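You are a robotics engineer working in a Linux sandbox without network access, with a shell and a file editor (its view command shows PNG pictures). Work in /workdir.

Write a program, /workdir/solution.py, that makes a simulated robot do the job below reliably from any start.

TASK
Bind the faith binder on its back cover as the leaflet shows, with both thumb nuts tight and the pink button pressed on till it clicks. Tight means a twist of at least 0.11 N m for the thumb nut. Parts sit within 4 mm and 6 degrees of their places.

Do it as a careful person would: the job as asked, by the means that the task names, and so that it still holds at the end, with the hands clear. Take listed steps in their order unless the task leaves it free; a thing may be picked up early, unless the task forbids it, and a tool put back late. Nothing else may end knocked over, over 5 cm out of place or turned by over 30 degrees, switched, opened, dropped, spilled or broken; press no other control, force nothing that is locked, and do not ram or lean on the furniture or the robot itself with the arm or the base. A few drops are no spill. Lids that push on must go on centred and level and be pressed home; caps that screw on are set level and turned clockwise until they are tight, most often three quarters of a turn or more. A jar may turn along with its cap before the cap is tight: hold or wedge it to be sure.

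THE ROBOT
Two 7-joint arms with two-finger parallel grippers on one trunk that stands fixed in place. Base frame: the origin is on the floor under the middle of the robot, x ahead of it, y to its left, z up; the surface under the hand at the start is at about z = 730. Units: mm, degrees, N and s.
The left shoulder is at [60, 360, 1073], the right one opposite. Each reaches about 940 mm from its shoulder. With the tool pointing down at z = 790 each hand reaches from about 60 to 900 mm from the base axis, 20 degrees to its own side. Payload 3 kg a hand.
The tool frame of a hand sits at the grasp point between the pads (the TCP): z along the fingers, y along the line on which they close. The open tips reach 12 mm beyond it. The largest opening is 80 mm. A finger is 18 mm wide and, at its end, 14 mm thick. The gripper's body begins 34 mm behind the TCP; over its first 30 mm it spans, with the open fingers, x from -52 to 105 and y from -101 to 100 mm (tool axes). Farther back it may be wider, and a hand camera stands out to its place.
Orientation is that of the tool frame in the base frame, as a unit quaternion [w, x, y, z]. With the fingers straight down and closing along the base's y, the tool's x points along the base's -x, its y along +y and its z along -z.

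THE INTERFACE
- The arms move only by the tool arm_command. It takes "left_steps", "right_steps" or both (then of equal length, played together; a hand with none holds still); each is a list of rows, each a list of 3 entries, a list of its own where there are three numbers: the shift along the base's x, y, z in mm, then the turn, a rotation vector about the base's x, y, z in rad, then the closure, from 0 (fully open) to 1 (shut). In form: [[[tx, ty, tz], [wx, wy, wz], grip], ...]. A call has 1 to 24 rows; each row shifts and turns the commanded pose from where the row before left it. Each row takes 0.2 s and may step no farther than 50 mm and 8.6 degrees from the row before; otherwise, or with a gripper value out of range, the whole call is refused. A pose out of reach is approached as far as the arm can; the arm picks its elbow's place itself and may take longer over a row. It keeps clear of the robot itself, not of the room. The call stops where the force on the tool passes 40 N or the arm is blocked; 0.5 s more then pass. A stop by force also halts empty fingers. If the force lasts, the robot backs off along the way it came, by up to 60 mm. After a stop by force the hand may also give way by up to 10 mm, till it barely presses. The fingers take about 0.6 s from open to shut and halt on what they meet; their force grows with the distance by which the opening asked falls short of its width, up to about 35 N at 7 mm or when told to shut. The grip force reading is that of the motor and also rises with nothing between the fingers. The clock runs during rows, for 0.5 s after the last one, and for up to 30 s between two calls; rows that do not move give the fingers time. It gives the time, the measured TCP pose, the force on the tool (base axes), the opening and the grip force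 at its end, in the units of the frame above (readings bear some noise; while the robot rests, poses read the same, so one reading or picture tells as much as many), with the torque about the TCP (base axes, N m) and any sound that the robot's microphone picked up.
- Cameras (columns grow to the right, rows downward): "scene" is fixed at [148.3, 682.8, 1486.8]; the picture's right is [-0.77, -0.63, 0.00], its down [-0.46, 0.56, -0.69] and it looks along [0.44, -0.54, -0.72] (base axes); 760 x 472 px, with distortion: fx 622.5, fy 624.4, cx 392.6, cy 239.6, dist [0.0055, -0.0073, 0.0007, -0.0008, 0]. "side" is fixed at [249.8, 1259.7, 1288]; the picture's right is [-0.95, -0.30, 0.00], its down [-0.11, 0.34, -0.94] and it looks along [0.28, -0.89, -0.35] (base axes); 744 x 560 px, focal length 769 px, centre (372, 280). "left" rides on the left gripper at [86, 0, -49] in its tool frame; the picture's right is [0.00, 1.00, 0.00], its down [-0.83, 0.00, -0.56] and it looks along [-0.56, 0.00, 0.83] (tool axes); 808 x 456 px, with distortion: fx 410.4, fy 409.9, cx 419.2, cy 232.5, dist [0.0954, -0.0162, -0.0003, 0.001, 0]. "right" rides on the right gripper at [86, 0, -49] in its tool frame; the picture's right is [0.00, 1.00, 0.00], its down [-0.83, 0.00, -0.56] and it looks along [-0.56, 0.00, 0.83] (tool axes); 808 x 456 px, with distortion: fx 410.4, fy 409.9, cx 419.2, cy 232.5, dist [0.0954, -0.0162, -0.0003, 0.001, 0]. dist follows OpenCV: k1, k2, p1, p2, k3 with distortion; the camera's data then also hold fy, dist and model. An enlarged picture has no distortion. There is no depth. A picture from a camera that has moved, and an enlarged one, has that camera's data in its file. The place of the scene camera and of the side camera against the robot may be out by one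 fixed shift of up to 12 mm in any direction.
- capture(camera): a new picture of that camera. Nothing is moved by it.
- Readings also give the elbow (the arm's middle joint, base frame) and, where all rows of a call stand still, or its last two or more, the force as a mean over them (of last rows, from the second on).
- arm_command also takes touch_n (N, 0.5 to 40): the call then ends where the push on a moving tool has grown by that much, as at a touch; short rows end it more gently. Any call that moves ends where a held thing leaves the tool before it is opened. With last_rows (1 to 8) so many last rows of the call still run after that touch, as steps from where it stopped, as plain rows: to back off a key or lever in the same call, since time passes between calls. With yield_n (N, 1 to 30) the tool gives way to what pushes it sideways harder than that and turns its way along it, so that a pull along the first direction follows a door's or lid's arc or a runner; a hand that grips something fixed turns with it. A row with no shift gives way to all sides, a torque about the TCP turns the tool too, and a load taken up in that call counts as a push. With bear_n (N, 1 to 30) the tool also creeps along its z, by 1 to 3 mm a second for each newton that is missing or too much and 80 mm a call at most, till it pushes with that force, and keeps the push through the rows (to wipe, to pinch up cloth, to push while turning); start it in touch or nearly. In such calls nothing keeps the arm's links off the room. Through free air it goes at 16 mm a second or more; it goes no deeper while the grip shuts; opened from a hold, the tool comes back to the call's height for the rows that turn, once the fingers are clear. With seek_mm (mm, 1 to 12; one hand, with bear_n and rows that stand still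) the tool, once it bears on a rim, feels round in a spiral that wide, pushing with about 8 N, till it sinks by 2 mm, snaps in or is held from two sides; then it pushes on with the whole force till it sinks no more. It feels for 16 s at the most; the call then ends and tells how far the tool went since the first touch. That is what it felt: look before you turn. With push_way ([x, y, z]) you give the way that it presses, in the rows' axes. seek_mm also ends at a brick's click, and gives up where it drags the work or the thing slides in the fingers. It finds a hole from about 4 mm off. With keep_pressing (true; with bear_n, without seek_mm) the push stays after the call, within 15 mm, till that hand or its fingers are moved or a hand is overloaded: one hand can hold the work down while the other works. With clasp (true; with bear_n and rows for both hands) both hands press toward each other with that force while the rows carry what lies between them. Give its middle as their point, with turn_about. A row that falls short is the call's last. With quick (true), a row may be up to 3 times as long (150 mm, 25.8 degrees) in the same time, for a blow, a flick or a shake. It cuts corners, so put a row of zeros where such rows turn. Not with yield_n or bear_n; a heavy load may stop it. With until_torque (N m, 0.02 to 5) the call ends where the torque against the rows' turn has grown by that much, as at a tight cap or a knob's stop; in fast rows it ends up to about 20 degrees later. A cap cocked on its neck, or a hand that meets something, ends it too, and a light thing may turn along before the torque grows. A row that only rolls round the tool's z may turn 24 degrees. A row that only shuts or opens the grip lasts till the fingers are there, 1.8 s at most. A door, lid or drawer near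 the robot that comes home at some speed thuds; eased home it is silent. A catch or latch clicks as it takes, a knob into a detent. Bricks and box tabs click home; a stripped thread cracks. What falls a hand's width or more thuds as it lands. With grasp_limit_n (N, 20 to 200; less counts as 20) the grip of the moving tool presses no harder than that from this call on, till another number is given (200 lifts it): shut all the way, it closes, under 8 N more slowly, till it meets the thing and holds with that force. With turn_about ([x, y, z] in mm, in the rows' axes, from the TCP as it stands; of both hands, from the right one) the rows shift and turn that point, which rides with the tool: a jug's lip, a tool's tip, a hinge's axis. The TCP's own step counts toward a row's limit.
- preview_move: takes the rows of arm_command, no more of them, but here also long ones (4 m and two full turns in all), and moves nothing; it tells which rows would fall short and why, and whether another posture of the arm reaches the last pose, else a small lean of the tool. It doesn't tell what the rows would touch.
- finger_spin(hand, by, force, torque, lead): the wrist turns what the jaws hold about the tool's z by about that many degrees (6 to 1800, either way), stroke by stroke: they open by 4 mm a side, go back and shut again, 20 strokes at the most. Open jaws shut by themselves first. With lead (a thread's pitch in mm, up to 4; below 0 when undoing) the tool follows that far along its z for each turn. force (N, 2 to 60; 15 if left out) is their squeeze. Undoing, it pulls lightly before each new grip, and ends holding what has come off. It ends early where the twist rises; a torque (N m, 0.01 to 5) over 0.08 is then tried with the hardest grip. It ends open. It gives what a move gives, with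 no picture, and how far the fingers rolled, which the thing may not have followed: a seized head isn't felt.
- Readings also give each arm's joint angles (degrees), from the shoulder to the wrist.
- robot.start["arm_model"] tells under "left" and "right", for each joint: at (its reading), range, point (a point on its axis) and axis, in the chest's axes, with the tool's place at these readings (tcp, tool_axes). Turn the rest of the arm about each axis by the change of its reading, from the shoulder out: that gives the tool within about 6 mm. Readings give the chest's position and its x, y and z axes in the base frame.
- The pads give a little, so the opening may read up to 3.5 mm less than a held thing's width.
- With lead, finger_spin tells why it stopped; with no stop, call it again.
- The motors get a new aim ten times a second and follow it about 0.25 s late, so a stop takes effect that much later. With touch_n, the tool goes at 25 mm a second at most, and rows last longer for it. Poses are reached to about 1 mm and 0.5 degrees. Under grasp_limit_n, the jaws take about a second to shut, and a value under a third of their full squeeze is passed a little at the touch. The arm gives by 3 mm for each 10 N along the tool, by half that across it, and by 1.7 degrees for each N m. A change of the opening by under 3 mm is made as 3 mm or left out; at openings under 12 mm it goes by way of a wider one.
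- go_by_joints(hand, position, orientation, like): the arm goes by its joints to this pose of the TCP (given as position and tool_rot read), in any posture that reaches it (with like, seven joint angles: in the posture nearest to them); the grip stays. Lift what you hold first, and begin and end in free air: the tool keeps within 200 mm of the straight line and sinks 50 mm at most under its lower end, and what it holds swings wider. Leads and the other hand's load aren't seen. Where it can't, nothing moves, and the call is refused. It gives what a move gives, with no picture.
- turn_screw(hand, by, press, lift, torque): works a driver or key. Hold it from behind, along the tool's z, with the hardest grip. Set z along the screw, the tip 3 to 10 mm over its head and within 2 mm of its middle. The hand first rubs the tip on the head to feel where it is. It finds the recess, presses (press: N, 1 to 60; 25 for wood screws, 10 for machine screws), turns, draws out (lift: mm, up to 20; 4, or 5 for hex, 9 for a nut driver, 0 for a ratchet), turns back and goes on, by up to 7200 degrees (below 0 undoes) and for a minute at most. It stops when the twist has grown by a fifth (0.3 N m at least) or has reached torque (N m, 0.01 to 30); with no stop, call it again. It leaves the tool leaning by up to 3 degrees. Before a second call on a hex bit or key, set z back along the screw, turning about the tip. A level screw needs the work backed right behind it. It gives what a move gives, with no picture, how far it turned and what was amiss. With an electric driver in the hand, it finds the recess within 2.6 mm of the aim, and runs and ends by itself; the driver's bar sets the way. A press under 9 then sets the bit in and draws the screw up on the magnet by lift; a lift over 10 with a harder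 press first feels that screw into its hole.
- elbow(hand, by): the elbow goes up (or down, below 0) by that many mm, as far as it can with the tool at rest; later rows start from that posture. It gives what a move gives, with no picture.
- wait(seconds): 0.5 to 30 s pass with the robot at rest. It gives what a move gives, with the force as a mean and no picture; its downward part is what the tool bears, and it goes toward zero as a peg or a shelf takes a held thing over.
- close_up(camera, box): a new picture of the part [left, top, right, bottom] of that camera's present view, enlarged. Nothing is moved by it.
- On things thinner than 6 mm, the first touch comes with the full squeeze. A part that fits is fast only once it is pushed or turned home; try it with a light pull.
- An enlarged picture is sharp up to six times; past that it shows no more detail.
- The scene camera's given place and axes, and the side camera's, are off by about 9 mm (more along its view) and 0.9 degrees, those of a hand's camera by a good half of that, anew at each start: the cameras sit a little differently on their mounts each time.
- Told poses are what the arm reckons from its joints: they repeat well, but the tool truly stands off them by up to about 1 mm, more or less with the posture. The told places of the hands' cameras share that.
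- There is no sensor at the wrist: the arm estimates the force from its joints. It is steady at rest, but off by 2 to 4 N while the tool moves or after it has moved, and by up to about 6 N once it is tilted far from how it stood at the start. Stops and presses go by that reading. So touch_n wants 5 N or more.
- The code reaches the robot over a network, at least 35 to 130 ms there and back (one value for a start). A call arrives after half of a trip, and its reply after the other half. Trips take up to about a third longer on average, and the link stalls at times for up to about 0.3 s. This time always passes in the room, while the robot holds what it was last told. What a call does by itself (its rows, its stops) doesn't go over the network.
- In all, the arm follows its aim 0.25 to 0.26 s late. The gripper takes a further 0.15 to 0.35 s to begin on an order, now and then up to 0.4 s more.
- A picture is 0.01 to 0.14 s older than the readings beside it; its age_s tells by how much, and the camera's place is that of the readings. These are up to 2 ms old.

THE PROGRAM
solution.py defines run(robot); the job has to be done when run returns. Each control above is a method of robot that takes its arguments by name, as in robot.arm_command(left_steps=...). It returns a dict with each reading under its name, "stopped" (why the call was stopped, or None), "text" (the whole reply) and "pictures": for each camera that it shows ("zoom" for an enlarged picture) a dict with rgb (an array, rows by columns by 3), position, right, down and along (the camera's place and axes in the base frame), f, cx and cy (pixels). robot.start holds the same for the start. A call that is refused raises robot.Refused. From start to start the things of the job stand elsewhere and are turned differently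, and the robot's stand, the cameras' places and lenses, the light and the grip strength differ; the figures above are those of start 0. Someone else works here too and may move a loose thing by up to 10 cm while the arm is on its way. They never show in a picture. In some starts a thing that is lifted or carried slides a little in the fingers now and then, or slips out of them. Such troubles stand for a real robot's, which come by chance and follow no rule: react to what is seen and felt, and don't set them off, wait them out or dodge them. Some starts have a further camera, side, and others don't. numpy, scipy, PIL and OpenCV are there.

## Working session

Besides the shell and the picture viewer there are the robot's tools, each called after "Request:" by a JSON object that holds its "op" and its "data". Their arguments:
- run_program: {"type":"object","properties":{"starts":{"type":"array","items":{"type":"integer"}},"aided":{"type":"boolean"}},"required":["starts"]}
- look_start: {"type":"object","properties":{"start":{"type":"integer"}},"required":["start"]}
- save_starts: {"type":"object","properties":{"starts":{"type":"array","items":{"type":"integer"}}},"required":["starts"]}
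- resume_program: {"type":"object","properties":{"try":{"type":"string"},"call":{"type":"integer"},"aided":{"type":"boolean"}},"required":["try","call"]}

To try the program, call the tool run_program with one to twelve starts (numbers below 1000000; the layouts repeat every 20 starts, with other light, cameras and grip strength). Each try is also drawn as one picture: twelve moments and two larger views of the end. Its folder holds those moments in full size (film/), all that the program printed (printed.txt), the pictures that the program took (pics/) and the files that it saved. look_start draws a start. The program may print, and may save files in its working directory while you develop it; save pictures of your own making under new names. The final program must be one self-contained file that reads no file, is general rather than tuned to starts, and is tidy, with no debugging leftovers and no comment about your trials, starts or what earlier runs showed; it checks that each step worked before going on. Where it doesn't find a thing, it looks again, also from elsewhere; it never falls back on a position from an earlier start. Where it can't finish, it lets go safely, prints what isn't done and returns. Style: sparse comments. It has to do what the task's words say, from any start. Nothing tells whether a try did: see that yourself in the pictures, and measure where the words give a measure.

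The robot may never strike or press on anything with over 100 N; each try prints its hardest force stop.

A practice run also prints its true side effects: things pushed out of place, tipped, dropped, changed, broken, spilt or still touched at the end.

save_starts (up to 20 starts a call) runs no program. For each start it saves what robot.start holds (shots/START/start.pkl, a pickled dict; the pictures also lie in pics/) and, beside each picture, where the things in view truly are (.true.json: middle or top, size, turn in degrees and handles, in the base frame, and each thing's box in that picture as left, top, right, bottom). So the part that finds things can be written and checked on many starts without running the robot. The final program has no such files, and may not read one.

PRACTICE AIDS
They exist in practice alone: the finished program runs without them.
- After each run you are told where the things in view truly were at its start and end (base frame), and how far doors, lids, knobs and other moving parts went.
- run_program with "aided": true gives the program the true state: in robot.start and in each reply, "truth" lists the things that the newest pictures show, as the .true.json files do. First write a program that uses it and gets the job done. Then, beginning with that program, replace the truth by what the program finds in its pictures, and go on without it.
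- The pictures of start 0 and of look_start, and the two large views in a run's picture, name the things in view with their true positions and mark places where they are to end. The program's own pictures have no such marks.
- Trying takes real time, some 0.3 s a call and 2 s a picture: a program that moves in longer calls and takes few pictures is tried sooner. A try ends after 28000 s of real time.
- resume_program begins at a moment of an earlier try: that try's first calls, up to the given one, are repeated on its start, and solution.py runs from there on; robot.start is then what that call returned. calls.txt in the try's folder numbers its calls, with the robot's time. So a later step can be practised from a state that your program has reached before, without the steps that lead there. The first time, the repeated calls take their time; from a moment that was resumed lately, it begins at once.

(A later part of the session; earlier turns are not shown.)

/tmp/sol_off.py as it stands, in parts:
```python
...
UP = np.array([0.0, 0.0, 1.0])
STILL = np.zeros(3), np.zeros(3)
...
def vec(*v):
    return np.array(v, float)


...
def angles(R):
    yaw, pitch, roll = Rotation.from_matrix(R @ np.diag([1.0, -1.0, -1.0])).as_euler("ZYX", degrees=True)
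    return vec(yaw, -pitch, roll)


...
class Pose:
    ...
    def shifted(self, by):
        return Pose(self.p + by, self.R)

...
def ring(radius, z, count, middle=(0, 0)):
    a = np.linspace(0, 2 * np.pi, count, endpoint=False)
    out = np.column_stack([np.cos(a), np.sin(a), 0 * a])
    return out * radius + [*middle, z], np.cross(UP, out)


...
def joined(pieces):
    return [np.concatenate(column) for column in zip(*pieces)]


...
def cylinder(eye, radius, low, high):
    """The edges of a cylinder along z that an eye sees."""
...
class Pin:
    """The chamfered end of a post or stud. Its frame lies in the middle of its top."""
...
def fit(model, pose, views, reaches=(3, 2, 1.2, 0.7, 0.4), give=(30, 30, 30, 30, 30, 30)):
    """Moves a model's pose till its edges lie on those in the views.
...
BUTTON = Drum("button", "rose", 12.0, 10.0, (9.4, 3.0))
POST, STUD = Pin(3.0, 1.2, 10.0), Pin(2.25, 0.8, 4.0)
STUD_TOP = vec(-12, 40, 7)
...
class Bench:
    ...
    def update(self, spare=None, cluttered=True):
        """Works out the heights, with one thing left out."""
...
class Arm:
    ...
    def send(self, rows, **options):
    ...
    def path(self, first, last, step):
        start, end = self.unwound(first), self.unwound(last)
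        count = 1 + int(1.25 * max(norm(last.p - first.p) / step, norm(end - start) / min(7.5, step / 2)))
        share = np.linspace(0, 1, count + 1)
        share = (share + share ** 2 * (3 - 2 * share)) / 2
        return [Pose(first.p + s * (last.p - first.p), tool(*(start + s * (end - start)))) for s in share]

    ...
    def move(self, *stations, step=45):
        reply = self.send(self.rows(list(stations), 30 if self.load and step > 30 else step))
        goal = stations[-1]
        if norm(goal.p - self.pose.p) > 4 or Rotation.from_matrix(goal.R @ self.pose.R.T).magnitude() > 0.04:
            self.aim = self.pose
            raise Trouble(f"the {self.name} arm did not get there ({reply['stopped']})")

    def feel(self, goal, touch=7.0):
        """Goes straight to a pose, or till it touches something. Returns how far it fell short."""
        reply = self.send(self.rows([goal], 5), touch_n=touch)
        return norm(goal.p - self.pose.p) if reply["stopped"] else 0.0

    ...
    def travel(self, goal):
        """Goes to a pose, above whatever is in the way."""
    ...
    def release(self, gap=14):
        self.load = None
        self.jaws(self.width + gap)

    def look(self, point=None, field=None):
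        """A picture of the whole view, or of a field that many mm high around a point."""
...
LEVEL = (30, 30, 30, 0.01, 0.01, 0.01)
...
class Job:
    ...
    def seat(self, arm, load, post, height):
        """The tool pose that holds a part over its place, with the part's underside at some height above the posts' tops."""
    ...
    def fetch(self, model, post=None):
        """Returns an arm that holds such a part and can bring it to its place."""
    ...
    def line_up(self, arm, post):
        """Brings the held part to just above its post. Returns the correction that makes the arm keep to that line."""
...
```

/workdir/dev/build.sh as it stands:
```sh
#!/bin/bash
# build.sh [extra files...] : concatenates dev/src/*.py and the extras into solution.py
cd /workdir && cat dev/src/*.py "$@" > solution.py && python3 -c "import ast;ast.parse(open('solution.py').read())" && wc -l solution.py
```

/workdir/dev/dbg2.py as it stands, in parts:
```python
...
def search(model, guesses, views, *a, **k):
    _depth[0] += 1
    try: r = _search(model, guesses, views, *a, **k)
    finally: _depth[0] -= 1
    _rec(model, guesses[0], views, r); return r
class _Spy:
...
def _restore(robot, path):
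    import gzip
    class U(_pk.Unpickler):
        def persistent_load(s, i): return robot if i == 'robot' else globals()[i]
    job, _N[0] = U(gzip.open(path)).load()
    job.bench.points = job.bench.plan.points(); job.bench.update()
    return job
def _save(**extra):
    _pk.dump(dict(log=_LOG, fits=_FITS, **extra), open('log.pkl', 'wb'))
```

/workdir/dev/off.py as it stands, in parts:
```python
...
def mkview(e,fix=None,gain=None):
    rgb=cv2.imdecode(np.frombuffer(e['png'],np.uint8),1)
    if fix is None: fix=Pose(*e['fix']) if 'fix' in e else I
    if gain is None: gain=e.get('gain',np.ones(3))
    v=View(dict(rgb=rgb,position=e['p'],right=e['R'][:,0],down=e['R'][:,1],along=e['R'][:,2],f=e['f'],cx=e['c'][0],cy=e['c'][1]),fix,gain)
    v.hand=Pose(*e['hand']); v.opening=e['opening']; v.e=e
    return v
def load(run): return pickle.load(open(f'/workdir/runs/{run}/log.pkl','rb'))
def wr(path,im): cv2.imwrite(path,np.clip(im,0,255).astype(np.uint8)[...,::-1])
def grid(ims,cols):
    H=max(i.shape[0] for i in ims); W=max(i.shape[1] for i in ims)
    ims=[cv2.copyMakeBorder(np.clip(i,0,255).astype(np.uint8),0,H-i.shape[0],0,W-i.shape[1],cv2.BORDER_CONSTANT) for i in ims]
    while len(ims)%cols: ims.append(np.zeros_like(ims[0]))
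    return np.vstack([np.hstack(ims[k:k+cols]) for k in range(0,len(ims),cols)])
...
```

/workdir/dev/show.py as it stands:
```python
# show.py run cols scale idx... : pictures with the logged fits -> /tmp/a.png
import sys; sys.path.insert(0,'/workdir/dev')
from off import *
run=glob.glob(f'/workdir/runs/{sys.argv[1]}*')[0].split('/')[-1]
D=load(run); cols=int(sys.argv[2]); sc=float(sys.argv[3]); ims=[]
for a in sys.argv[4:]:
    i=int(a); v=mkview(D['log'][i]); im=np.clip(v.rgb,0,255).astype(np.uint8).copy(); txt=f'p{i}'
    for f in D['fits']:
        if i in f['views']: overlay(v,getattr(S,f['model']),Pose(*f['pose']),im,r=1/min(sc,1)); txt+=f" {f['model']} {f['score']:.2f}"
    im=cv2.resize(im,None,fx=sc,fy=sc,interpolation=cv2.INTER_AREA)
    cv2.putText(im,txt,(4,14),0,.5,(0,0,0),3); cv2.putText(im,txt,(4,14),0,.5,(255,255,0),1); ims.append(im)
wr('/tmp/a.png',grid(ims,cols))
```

View /tmp/a.png

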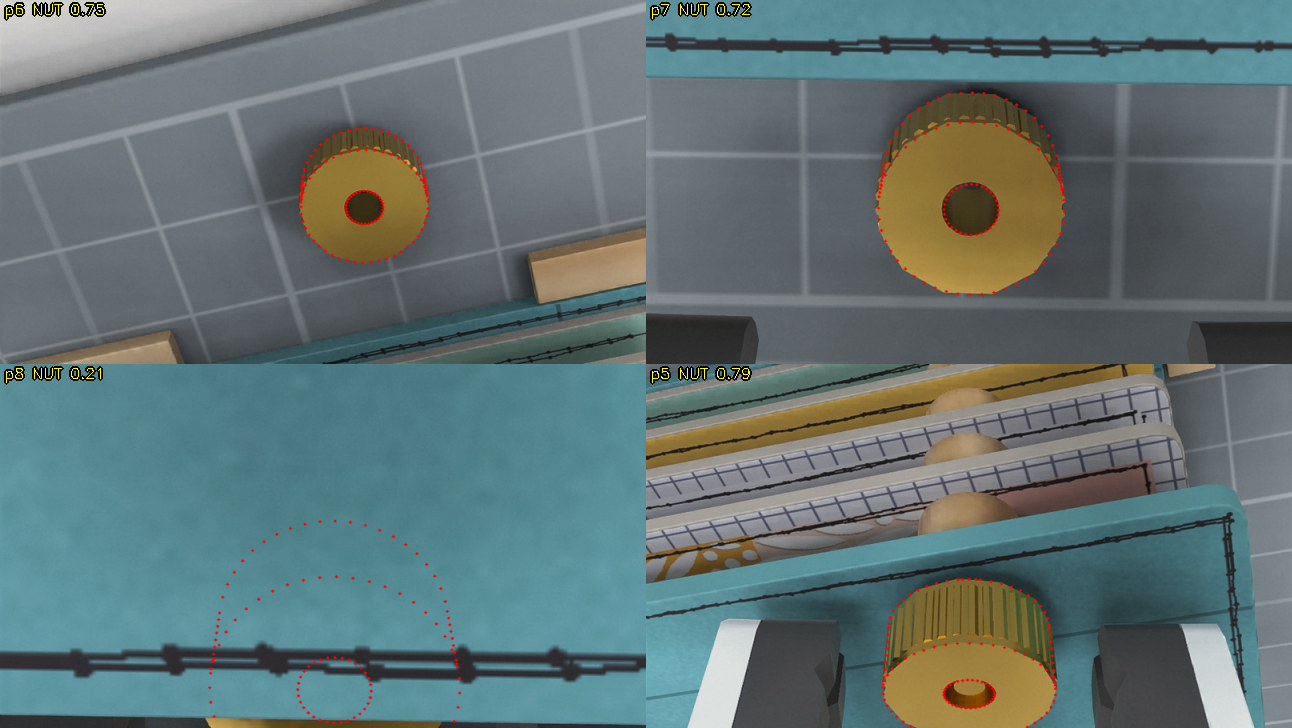

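```bash
cd /workdir; grep -v -e line -e "   <" runs/011_start9/notes.txt | cut -c1-150 | head -120; cat dev/p5.py | head -30
```

```text
[31|p13] right Drum [[674.3, 78.2, 810.2], [594.3, 78.2, 810.2]] 1.0
[34|p15] right Sheet [[674.5, 78.5, 809.3], [594.5, 78.3, 809.3]] 0.99
[39|p17] left Drum [[674.0, 78.2, 810.5], [594.0, 78.0, 810.5]] 1.0
[42|p19] left Sheet [[674.8, 79.2, 809.5], [594.8, 78.9, 809.5]] 0.99
[42|p19] DONE find the binder cpu 11.5
[42|p19] === state 0 after call 42
[45|p20] inspect green page [ 777.1 -311.3  740.1] 0 0.89
[49|p21] hover right green page [-0.3  0.1  0.3] 0.94 [10. -0.  0.]
[58|p22] in hand [15.07 -1.05 15.33] [ 0.29 -0.75  1.95] [ 0.1 -3.2 -0.1] 0.77 31.8
[63|p23] in hand [15.08 -1.11 15.32] [ 0.01 -0.06 -0.01] [-0.  0. -0.] 0.76 31.8
[63|p23] on posts 0.0 [ 0.5 -1.2 -0.4] 0.09241743547659519
[64|p23] down 0.0 [ 1.1 -0.2  2.3] [635.7  16.7 758.9]
[67|p24] placed [ 0.4 -0.3 -0.8] 0.1 0.88
[67|p24] DONE the green page cpu 1.0
[67|p24] === state 1 after call 67
[69|p25] inspect spacer [575.7 -77.  743.2] 0 0.98
[72|p26] hover right spacer [-0.1 -0.2 -0.4] 0.99 [-150.   -0.    0.]
[76|p27] at grip [-0.11 -0.06  0.06] 0.99 [-0.64  0.53  8.94] 0.0
[80|p28] in hand [-1.07 -0.24  8.61] [-0.43 -0.76 -0.32] [ 0.2 -0.1 -0. ] 0.96 14.8
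[84|p28] on post 0.0 [-1.4  1.  -0.1]
[85|p28] down 0.0 [ 1.5 -0.8 -0.1] [673.   78.9 780.8]
[88|p29] placed [-0.4  0.2 -0.3] 0.1 0.87
[88|p29] DONE spacer 1 on the green page cpu 0.8
[88|p29] === state 2 after call 88
[90|p30] inspect spacer [505.5 -25.2 742.8] 0 0.99
[93|p31] hover right spacer [0.1 0.2 0.1] 0.99 [-150.   -0.    0.]
[97|p32] at grip [ 0.08 -0.2   0.06] 0.96 [-0.49  0.3   8.74] 0.0
[101|p33] in hand [-0.72 -0.21  8.47] [-0.24 -0.51 -0.27] [ 0.2  0.1 -0. ] 0.94 13.3
[105|p33] on post 0.0 [ 0.1  0.  -0.9]
[106|p33] down 0.0 [0.6 0.3 0.2] [593.1  78.5 780.3]
[109|p34] placed [-0.9 -0.1 -0.5] 0.1 0.88
[109|p34] DONE spacer 2 on the green page cpu 0.7
[109|p34] === state 3 after call 109
[113|p35] inspect yellow page [727.  200.2 740.4] 0 0.98
[116|p36] hover left yellow page [-0.3  0.1  0.3] 0.9 [90. -0.  0.]
[123|p37] in hand [14.41  0.11 15.23] [-0.29 -0.28  1.33] [-0.1 -3.7  1.1] 0.65 37.7
[128|p38] in hand [14.53  0.19 15.07] [ 0.13  0.08 -0.17] [0.1 0.6 0. ] 0.66 37.7
[128|p38] on posts 0.0 [ 0.8  1.2 -0.6] 0.9263143719725756
[129|p38] down 0.0 [0.8 2.  0.1] [635.2  17.4 771.8]
[132|p39] placed [ 0.9  0.7 -0.2] 0.1 0.84
[132|p39] DONE the yellow page cpu 0.8
[132|p39] === state 4 after call 132
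[134|p40] inspect spacer [481.5   9.6 734.9] 0 0.97
[137|p41] hover left spacer [-0.2 -0.1  0.1] 0.98 [180.  -0.   0.]
[141|p42] at grip [0.13 0.02 0.16] 0.95 [ 0.09 -0.35  9.74] 0.0
[145|p43] in hand [ 0.29 -0.19  9.74] [0.21 0.16 0.  ] [ 0.   0.3 -0. ] 0.98 13.3
[149|p43] on post 0.0 [0.6 2.4 0.3]
[150|p43] down 0.0 [1.3 1.8 0.8] [674.3  78.7 781.5]
[153|p44] placed [ 0.2  0.  -0.1] 0.0 0.85
[153|p44] DONE spacer 1 on the yellow page cpu 0.7
[153|p44] === state 5 after call 153
[155|p45] inspect spacer [414.  -48.3 734.4] 0 0.96
[158|p46] hover left spacer [-0.9  0.4  0.8] 0.99 [135.  -0.   0.]
[162|p47] at grip [ 0.51 -0.19 -0.18] 0.96 [-1.02 -0.07 10.11] 0.0
[166|p48] in hand [-0.79 -0.21 10.03] [ 0.23 -0.14 -0.08] [0.  0.2 0. ] 0.96 15.2
[170|p48] on post 0.0 [-0.7 -0.1  0.2]
[171|p48] down 0.0 [0.8 0.9 0.6] [593.7  78.2 781.4]
[174|p49] placed [-0.1  0.6 -0. ] 0.0 0.82
[174|p49] DONE spacer 2 on the yellow page cpu 0.7
[174|p49] === state 6 after call 174
[176|p50] inspect rainbow page [692.6 367.7 740.4] 0 0.99
[179|p51] hover left rainbow page [-0.1 -0.  -0.1] 0.85 [121.  -0.  -0.]
[186|p52] in hand [14.07 -0.65 16.02] [ 0.31 -0.08  1.24] [-2.7 -3.9 -0.3] 0.54 20.7
[191|p53] in hand [14.03 -0.59 16.56] [-0.04  0.06  0.54] [-1.6  0.3 -0.6] 0.54 20.7
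[191|p53] on posts 0.0 [ 0.9  1.  -1.5] 3.0246972252939908
[192|p53] down 0.0 [0.2 1.3 2. ] [636.4  17.3 787.3]
[195|p54] placed [ 1.   0.3 -0.3] 0.2 0.82
[195|p54] DONE the rainbow page cpu 0.8
[195|p54] === state 7 after call 195
[198|p55] inspect spacer [ 482.9 -216.4  734.8] 0 0.97
[201|p56] hover right spacer [ 0.2 -0.4  0. ] 0.98 [180.  -0.   0.]
[205|p57] at grip [-0.23  0.44  0.11] 0.95 [0.82 0.43 9.3 ] 0.0
[209|p58] in hand [ 0.88 -0.18  9.31] [ 0.06 -0.62  0.01] [ 0.   0.1 -0. ] 0.97 14.8
[213|p58] on post 0.0 [ 0.5  0.3 -1.5]
[214|p58] down 0.0 [ 0.1 -0.1  0.8] [675.3  78.6 785.2]
[217|p59] placed [ 0.5  0.1 -0.8] 0.0 0.81
[217|p59] DONE spacer 1 on the rainbow page cpu 0.8
[217|p59] === state 8 after call 217
[219|p60] inspect spacer [ 533.6 -279.8  743. ] 0 0.98
[222|p61] hover right spacer [ 0.1 -0.3 -0.2] 0.98 [-165.   -0.    0.]
[226|p62] at grip [-0.04 -0.05 -0.21] 0.95 [0.49 0.21 9.85] 0.0
[230|p63] in hand [ 0.3  -0.25  9.6 ] [-0.19 -0.46 -0.25] [ 0.   0.1 -0. ] 0.98 15.2
[234|p63] on post 0.0 [ 0.7  0.2 -0.7]
[235|p63] down 0.0 [0.7 0.3 0.9] [594.   78.2 786.3]
[238|p64] placed [-0.6 -0.4 -0.3] 0.2 0.84
[238|p64] DONE spacer 2 on the rainbow page cpu 0.7
[238|p64] === state 9 after call 238
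[240|p65] inspect striped page [ 726.9 -135.8  739.8] 0 0.92
[243|p66] hover right striped page [-0.2 -0.1  0.5] 0.93 [90. -0.  0.]
[250|p67] in hand [17.26 -0.87 14.91] [ 1.58 -1.5   1.27] [-2.   0.8  1.4] 0.53 37.0
[255|p68] in hand [15.77  0.89 15.47] [-1.49  1.76  0.56] [ 0.5  1.8 -1.2] 0.57 37.0
[255|p68] on posts 0.0 [ 1.  -1.   2.9] 4.410631995507721
[256|p68] down 7.140299309392315 [-0.2  0.5  0.1] [635.8  16.7 805.2]
[259|p69] placed [ 0.1  1.6 -0.5] 0.3 0.87
[259|p69] DONE the striped page cpu 1.1
[259|p69] === state 10 after call 259
[261|p70] inspect spacer [ 480.9 -361.5  734.8] 0 0.97
[264|p71] hover right spacer [-0.2  0.3 -0. ] 0.98 [180.  -0.   0.]
[268|p72] at grip [-0.08  0.15  0.18] 0.96 [-0.08 -0.19  8.55] 0.0
[273|p73] in hand [-0.27 -0.21  8.37] [-0.19 -0.01 -0.17] [-0.3  0.2 -0. ] 0.97 13.3
[277|p73] on post 0.0 [ 0.3  0.  -0.3]
[278|p73] down 0.0 [ 0.1 -0.3  0.9] [674.2  78.5 796.7]
[281|p74] placed [ 0.  -0.1 -0.8] 0.1 0.8
[281|p74] DONE spacer 1 on the striped page cpu 0.9
[281|p74] === state 11 after call 281
[283|p75] inspect spacer [ 536.  -380.4  734.6] 0 0.98
[286|p76] hover right spacer [-0.1 -0.   0.2] 0.89 [90. -0.  0.]
[290|p77] at grip [-0.04 -0.07  0.3 ] 0.81 [-0.03  0.63  8.17] 0.0
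[295|p78] in hand [-0.45 -0.22  7.94] [-0.42 -0.85 -0.22] [-0.2  0.2 -0. ] 0.96 13.3
[299|p78] on post 0.0 [ 0.3 -0.2 -0.1]
[300|p78] down 0.0 [ 0.2 -0.5  2.4] [593.9  78.3 796.2]
[303|p79] placed [ 0.3 -0.6 -1. ] 0.2 0.8
[303|p79] DONE spacer 2 on the striped page cpu 0.8
[303|p79] === state 12 after call 303
[307|p80] inspect front cover [518.9 299.9 738.2] 0 0.73
[310|p81] hover left front cover [ 0.4 -2.7  0.3] 0.68 [-178.    0.   -0.]
[317|p82] in hand [ 12.06 -12.23  14.97] [ 0.79  0.64 -0.98] [ 1.1 -1.4  0.1] 0.57 37.4
[322|p83] in hand [ 12.95 -12.67  14.41] [ 0.89 -0.44 -0.56] [0.  2.1 0. ] 0.51 37.4
[322|p83] on posts 0.0 [0.2 0.9 0.7] 3.0663608200960777
[323|p83] down 0.0 [ 1.2  0.9 -3.1] [647.4  17.9 811.9]


def run(robot):
    job = Job(robot); rng = np.random.default_rng(1)
    for a in job.arms[::-1]: a.park()
    for a in job.arms:
        res = {}
        for k in range(10):
            for gain in (0, 0.4, 0.8, 'once'):
                g = Pose(vec(640, 50, 860) + np.r_[rng.uniform(-40, 40, 2), 0], tool(180))
                a.move(Pose(g.p + np.r_[rng.uniform(-80, 80, 2), 16], tool(180 + rng.uniform(-30, 30))), g.shifted(UP * 16))
                off = np.zeros(3); e = [g.p - a.pose.p]
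                for h in (10, 6, 3):
                    a.move(g.shifted(UP * h + off), step=5); e.append(g.p - a.pose.p)
                    off += (g.p - a.pose.p) * [1, 1, 0] * (gain if gain != 'once' else 0.6 * (h == 3))
                a.feel(g.shifted(off - UP)); e.append(g.p - a.pose.p)
                res.setdefault(gain, []).append(np.array(e)[:, :2])
        for gain, e in res.items(): print(a.name, gain, np.sqrt(np.mean(np.sum(np.square(e), -1), 0)).round(2), np.linalg.norm(np.array(e)[:, -1], axis=1).max().round(2))
        a.park()
```

```bash
cd /workdir; cat > dev/p4.py <<'EOF'


def _say(a, tag):
    r = a.reply
    print(tag, np.round(a.pose.p, 1), np.round(angles(a.pose.R), 1), 'w', a.width, 'F', a.force, (r['stopped'] or '')[:100], [l[:150] for l in r['text'].split('\n') if not l.startswith(('left', 'right', 'chest', 'clock', 'stopped'))])
def run(robot):
    robot = _Spy(robot)
    job = _restore(robot, '/workdir/runs/011_start9/state13.pkl')
    try:
        guess = job.bench.binder(STUD_TOP); guess[2] = job.bench.top + 7
        arm = job.fetch(BUTTON, guess)
        job.bench.update()
        views = []
        for back in (45, 0):
            pose = job.seat(arm, arm.load, guess, 30)
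            arm.travel(pose.shifted(-back * pose.R[:, 0]))
            views.append(arm.look(guess, 32))
        for vs in ([views[0]], [views[1]], views):
            pose, score = search(STUD, [Pose(guess, np.eye(3))], vs, 6, reaches=(1.5, 1, 0.5, 0.3), give=(9, 9, 0.01 if len(vs) == 1 else 3) + LEVEL[3:])
            print('stud', pose.p, score, guess)
        top = pose.p
        offset = job.line_up(arm, top)
        short = arm.feel(job.seat(arm, arm.load, top, -8).shifted(offset)); _say(arm, f'feel {short:.1f}')
        for f in (8, 14, 20, 28):
            arm.send([STILL] * 8, bear_n=f); _say(arm, f'bear {f}')
        arm.aim = arm.pose
        arm.look(top, 50)
        arm.release(); arm.move(arm.aim.shifted(UP * 25))
        v = arm.look(top, 50)
        print(search(BUTTON, [Pose(top - UP * 2, np.eye(3))], [v], 4, reaches=(1, .5, .3)))
    finally:
        _save()
EOF
dev/build.sh dev/dbg2.py dev/p4.py
```

```text
1423 solution.py
```

Request:
{"op": "resume_program", "data": {"try": "011_start9", "call": 326}}

```text
start 9: the program crashed; ended at 526 s after 29 calls; force stops 0; side effects: none; picture: runs/016_start9/film.png
truly, at the start (base frame, mm): green album page middle [777.0, -311.0, 744.0], turned -170.0 degrees; wooden spacer middle [482.0, 10.0, 735.0], turned -119.0 degrees; wooden spacer middle [483.0, -216.0, 735.0], turned -159.0 degrees; yellow album page middle [727.0, 200.0, 744.0], turned -90.0 degrees; wooden spacer middle [506.0, -25.0, 743.0], turned 86.0 degrees; wooden spacer middle [414.0, -48.0, 735.0], turned 163.0 degrees; rainbow album page middle [693.0, 368.0, 744.0], turned -59.0 degrees; wooden spacer middle [481.0, -361.0, 735.0], turned -170.0 degrees; wooden spacer middle [576.0, -77.0, 743.0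], turned 52.0 degrees; striped album page middle [727.0, -136.0, 744.0], turned -90.0 degrees; wooden spacer middle [534.0, -280.0, 743.0], turned 104.0 degrees; wooden spacer middle [536.0, -380.0, 735.0], turned 107.0 degrees; front cover middle [519.0, 299.0, 745.0], turned 2.0 degrees; thumb nut middle [426.0, 13.0, 736.0], turned 126.0 degrees; thumb nut middle [524.0, 39.0, 744.0], turned 44.0 degrees; pink cover button middle [597.0, -354.0, 743.0], turned -73.0 degrees
truly, at the end (base frame, mm): green album page middle [636.0, 33.0, 748.0], turned -90.0 degrees; wooden spacer middle [675.0, 79.0, 763.0], turned -119.0 degrees; wooden spacer middle [676.0, 79.0, 776.0], turned -161.0 degrees; yellow album page middle [636.0, 33.0, 761.0], turned -90.0 degrees; wooden spacer middle [595.0, 79.0, 750.0], turned 59.0 degrees; wooden spacer middle [595.0, 79.0, 763.0], turned -152.0 degrees; rainbow album page middle [636.0, 34.0, 774.0], turned -90.0 degrees; wooden spacer middle [676.0, 79.0, 789.0], turned -179.0 degrees; wooden spacer middle [675.0, 79.0, 750.0], turned 21.0 degrees; striped album page middle [636.0, 34.0, 787.0], turned -90.0 degrees; wooden spacer middle [596.0, 79.0, 776.0], turned 89.0 degrees; wooden spacer middle [595.0, 78.0, 789.0], turned -179.0 degrees; front cover middle [636.0, 30.0, 801.0], turned -89.0 degrees; thumb nut middle [426.0, 13.0, 736.0], turned 126.0 degrees; thumb nut middle [524.0, 39.0, 744.0], turned 44.0 degrees; pink cover button middle [596.0, 18.0, 803.0], turned -71.0 degrees
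stud [594.69  17.95 805.  ] 0.6961852106990566 [594.43  17.81 805.  ]
stud [593.86  17.73 805.  ] 0.7052365122142377 [594.43  17.81 805.  ]
stud [595.24  17.94 803.75] 0.5921611822070253 [594.43  17.81 805.  ]
feel 0.0 [595.5  18.2 812.1] [-179.7    0.3    1.1] w 22.6 F [-0.7  0.   4.2]  []
bear 8 [595.7  18.7 809.9] [-179.7    0.2    1. ] w 22.6 F [-1.8  0.   7.4]  []
bear 14 [596.1  18.7 809.6] [-179.5    0.1    0.6] w 22.6 F [-4.1 -0.8 15.3]  []
bear 20 [596.4  19.1 809.6] [-179.5    0.     0.5] w 22.6 F [-6.2 -2.3 19.9]  []
bear 28 [596.7  18.5 808.1] [-179.4   -0.3   -0.3] w 22.6 F [-8.  -4.3 27.1]  ['heard: snap']
Traceback (most recent call last):
  File "solution.py", line 1419, in run
    arm.release(); arm.move(arm.aim.shifted(UP * 25))
                   ~~~~~~~~^^^^^^^^^^^^^^^^^^^^^^^^^^
  File "solution.py", line 873, in move
    raise Trouble(f"the {self.name} arm did not get there ({reply['stopped']})")
<run_path>.Trouble: the right arm did not get there (None)
```

```bash
cd /workdir; cat runs/016_start9/notes.txt | cut -c1-200; tail -8 runs/016_start9/calls.txt | cut -c1-330; python3 dev/show.py 016 3 .6 0 1 2 3 4 5 6
```

```text
[329|p0] inspect button [ 596.9 -354.   742.1] 0 0.71
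[332|p1] hover right button [ 0.5 -0.1  0.2] 0.76 [180.  -0.   0.]
[336|p2] at grip [-0.51  0.11  0.28] 0.7 [0.57 0.12 9.66] 0.0
[344|p5] in hand [ 0.47 -0.22  9.58] [-0.1  -0.34 -0.08] [-0.7 -0.2 -0. ] 0.56 22.6
[345|p5] line [-0.62  0.23  0.32]
[346|p5] line [-0.62  0.13 -0.28]
[347|p5] line [ 0.68 -0.37 -0.08]
[352|p5]    < arm_command {'heard': 'snap'}
348 513.7 s arm_command
349 515.9 s arm_command
350 518.1 s arm_command
351 520.3 s arm_command
352 522.5 s arm_command
353 522.5 s close_up
354 524.6 s arm_command
355 525.6 s arm_command
```

View /tmp/a.png

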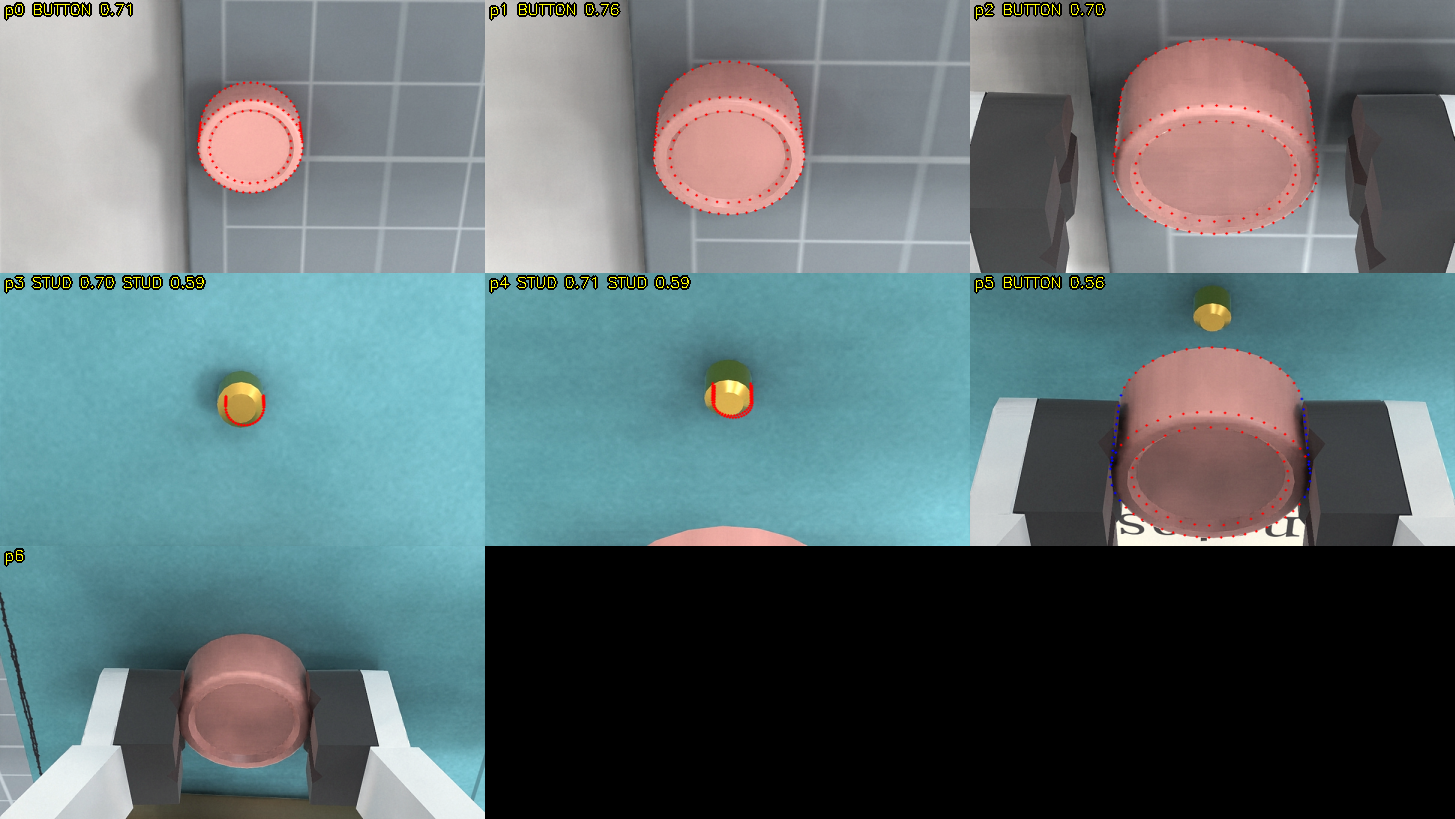

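```bash
cd /workdir; cat > /tmp/t.py <<'EOF'
import sys; sys.path.insert(0,'/workdir/dev')
from off import *
D=load('016_start9'); V=[mkview(e) for e in D['log']]
g=Pose(vec(594.4,17.8,805),np.eye(3))
res=[]
for r in (2.3,2.4,2.5,2.6):
  for c in (.8,1,1.2,1.4):
    m=Pin(r,c,4.0)
    p,s=search(m,[g],V[3:5],6,reaches=(1.5,1,.5,.3),give=(9,9,3,.01,.01,.01))
    res.append((round(s,2),r,c,p.p.round(2)))
for x in sorted(res,key=lambda x:-x[0])[:6]: print(x)
ims=[cv2.resize(np.clip(v.rgb,0,255).astype(np.uint8)[120:320,300:520],None,fx=3,fy=3,interpolation=cv2.INTER_CUBIC) for v in V[3:5]]
ims.append(np.clip(V[2].rgb,0,255).astype(np.uint8)[:, 180:640])
wr('/tmp/a.png',grid(ims,3))
EOF
python3 /tmp/t.py
```

```text
(0.74, 2.6, 0.8, array([595.62,  17.45, 802.58]))
(0.74, 2.6, 1, array([595.62,  17.45, 802.76]))
(0.73, 2.6, 1.2, array([595.63,  17.46, 802.96]))
(0.72, 2.6, 1.4, array([595.64,  17.48, 803.13]))
(0.64, 2.5, 0.8, array([595.74,  17.59, 802.53]))
(0.64, 2.5, 1, array([595.74,  17.61, 802.72]))
```

View /tmp/a.png

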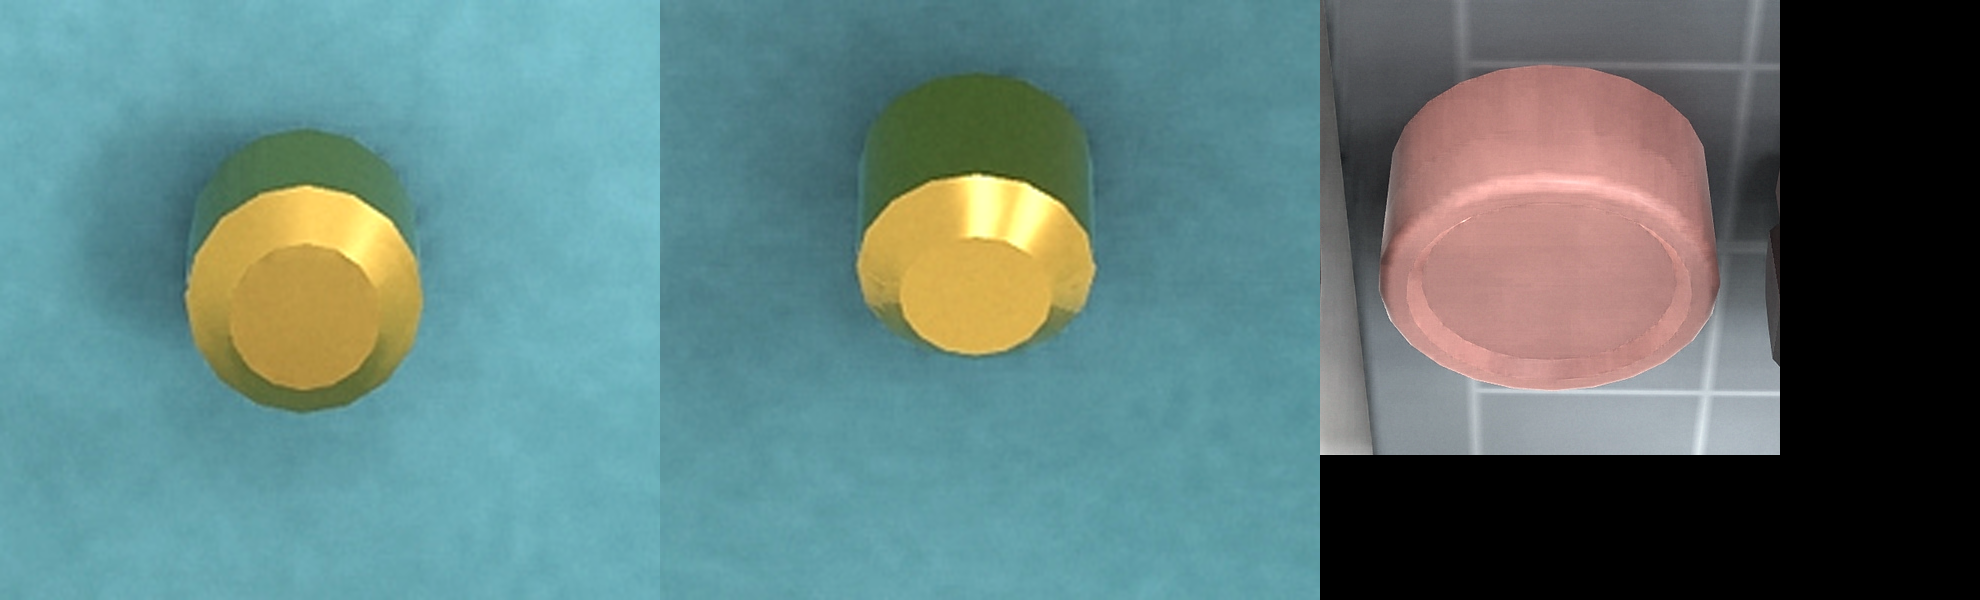

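```bash
cd /workdir; cat > /tmp/t.py <<'EOF'
import sys; sys.path.insert(0,'/workdir/dev')
from off import *
D=load('016_start9'); V=[mkview(e) for e in D['log']]
g=Pose(vec(595.4,17.8,803),np.eye(3))
@dataclass(frozen=True)
class P2(Pin):
    def outline(self,eye):
        rim,t=ring(self.radius,-self.chamfer,40); near=rim[:,:2]@eye[:2]>0
        return joined([Pin.outline(self,eye),(rim[near],t[near])])
for cls in (Pin,P2):
  res=[]
  for r in (2.6,2.7,2.8,2.9,3.0):
    for c in (.8,1,1.2):
      m=cls(r,c,3.5)
      p,s=search(m,[g],V[3:5],6,reaches=(1.5,1,.5,.3),give=(9,9,3,.01,.01,.01))
      res.append((round(s,2),r,c,p.p.round(2)))
  for x in sorted(res,key=lambda x:-x[0])[:5]: print(cls.__name__,x)
# button
@dataclass(frozen=True)
class B2(Drum):
    bevel: float=0
    def outline(self, eye):
        high=self.height/2
        pts,t=cylinder(eye,self.radius,-high,high-self.bevel)
        keep=~((pts[:,2]>high-self.bevel-.01)&(pts[:,:2]@eye[:2]>self.radius**2)&(eye[2]>high)) if self.collar[0] else np.ones(len(pts),bool)
        return joined([(pts[keep],t[keep]),ring(self.rings[int(eye[2]<0)],np.sign(eye[2])*high,32)])
F=[f for f in D['fits'] if f['model']=='BUTTON']
res=[]
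for drop in (0,1):
 for b in (0,.5,1,1.5):
  for rr in (9,9.4,10,10.4):
    m=B2('b','rose',12,10,(rr,3),(drop,0),False,b)
    out=[fit(m,Pose(*f['pose']),[V[f['views'][0]]],(1,.5,.3),(3,3,3,3,3,3)) for f in F]
    res.append((np.mean([o[1] for o in out]).round(2),drop,b,rr,[round(o[1],2) for o in out],[o[0].p.round(1) for o in out[:3]]))
for x in sorted(res,key=lambda x:-x[0])[:8]: print(x)
EOF
python3 /tmp/t.py
```

```text
Pin (0.86, 2.7, 1.2, array([595.5 ,  17.43, 802.99]))
Pin (0.86, 2.8, 0.8, array([595.47,  17.47, 802.42]))
Pin (0.86, 2.8, 1, array([595.48,  17.48, 802.61]))
Pin (0.86, 2.8, 1.2, array([595.48,  17.48, 802.81]))
Pin (0.85, 2.7, 0.8, array([595.51,  17.44, 802.56]))
P2 (0.88, 2.8, 0.8, array([595.42,  17.47, 802.55]))
P2 (0.88, 2.8, 1, array([595.42,  17.47, 802.75]))
P2 (0.88, 2.8, 1.2, array([595.42,  17.47, 802.94]))
P2 (0.85, 2.7, 0.8, array([595.25,  17.42, 802.81]))
P2 (0.85, 2.7, 1, array([595.24,  17.42, 803.02]))
(np.float64(0.82), 1, 0.5, 10, [0.89, 0.82, 0.79, 0.77], [array([ 596.6, -354.1,  743. ]), array([ 597.2, -354.2,  743.1]), array([ 596.6, -354.1,  743. ])])
(np.float64(0.8), 1, 0, 9, [0.87, 0.85, 0.73, 0.74], [array([ 596.9, -354. ,  742. ]), array([ 597.4, -354.2,  742.3]), array([ 596.9, -354. ,  742.5])])
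(np.float64(0.77), 1, 0.5, 9, [0.84, 0.82, 0.72, 0.69], [array([ 596.5, -354.1,  743. ]), array([ 597. , -354.2,  743. ]), array([ 596.7, -354. ,  742.9])])
(np.float64(0.76), 0, 0, 9, [0.83, 0.83, 0.73, 0.64], [array([ 596.9, -354. ,  742. ]), array([ 597.4, -354.2,  742.3]), array([ 597. , -354. ,  742.4])])
(np.float64(0.76), 0, 0.5, 10, [0.86, 0.82, 0.72, 0.65], [array([ 596.6, -354.1,  743. ]), array([ 597.1, -354.2,  743.1]), array([ 596.8, -354. ,  743.1])])
(np.float64(0.76), 1, 0, 10, [0.86, 0.84, 0.72, 0.64], [array([ 596.9, -354. ,  742.1]), array([ 597.2, -354.2,  742.7]), array([ 596.9, -354. ,  742.6])])
(np.float64(0.76), 1, 1, 10, [0.84, 0.73, 0.76, 0.7], [array([ 596.5, -354.1,  743.5]), array([ 597.2, -354.2,  743.5]), array([ 596.5, -354. ,  743.3])])
(np.float64(0.74), 1, 0, 10.4, [0.72, 0.73, 0.78, 0.73], [array([ 596.9, -354. ,  742. ]), array([ 597.3, -354.2,  742.4]), array([ 596.9, -354. ,  742.5])])
```

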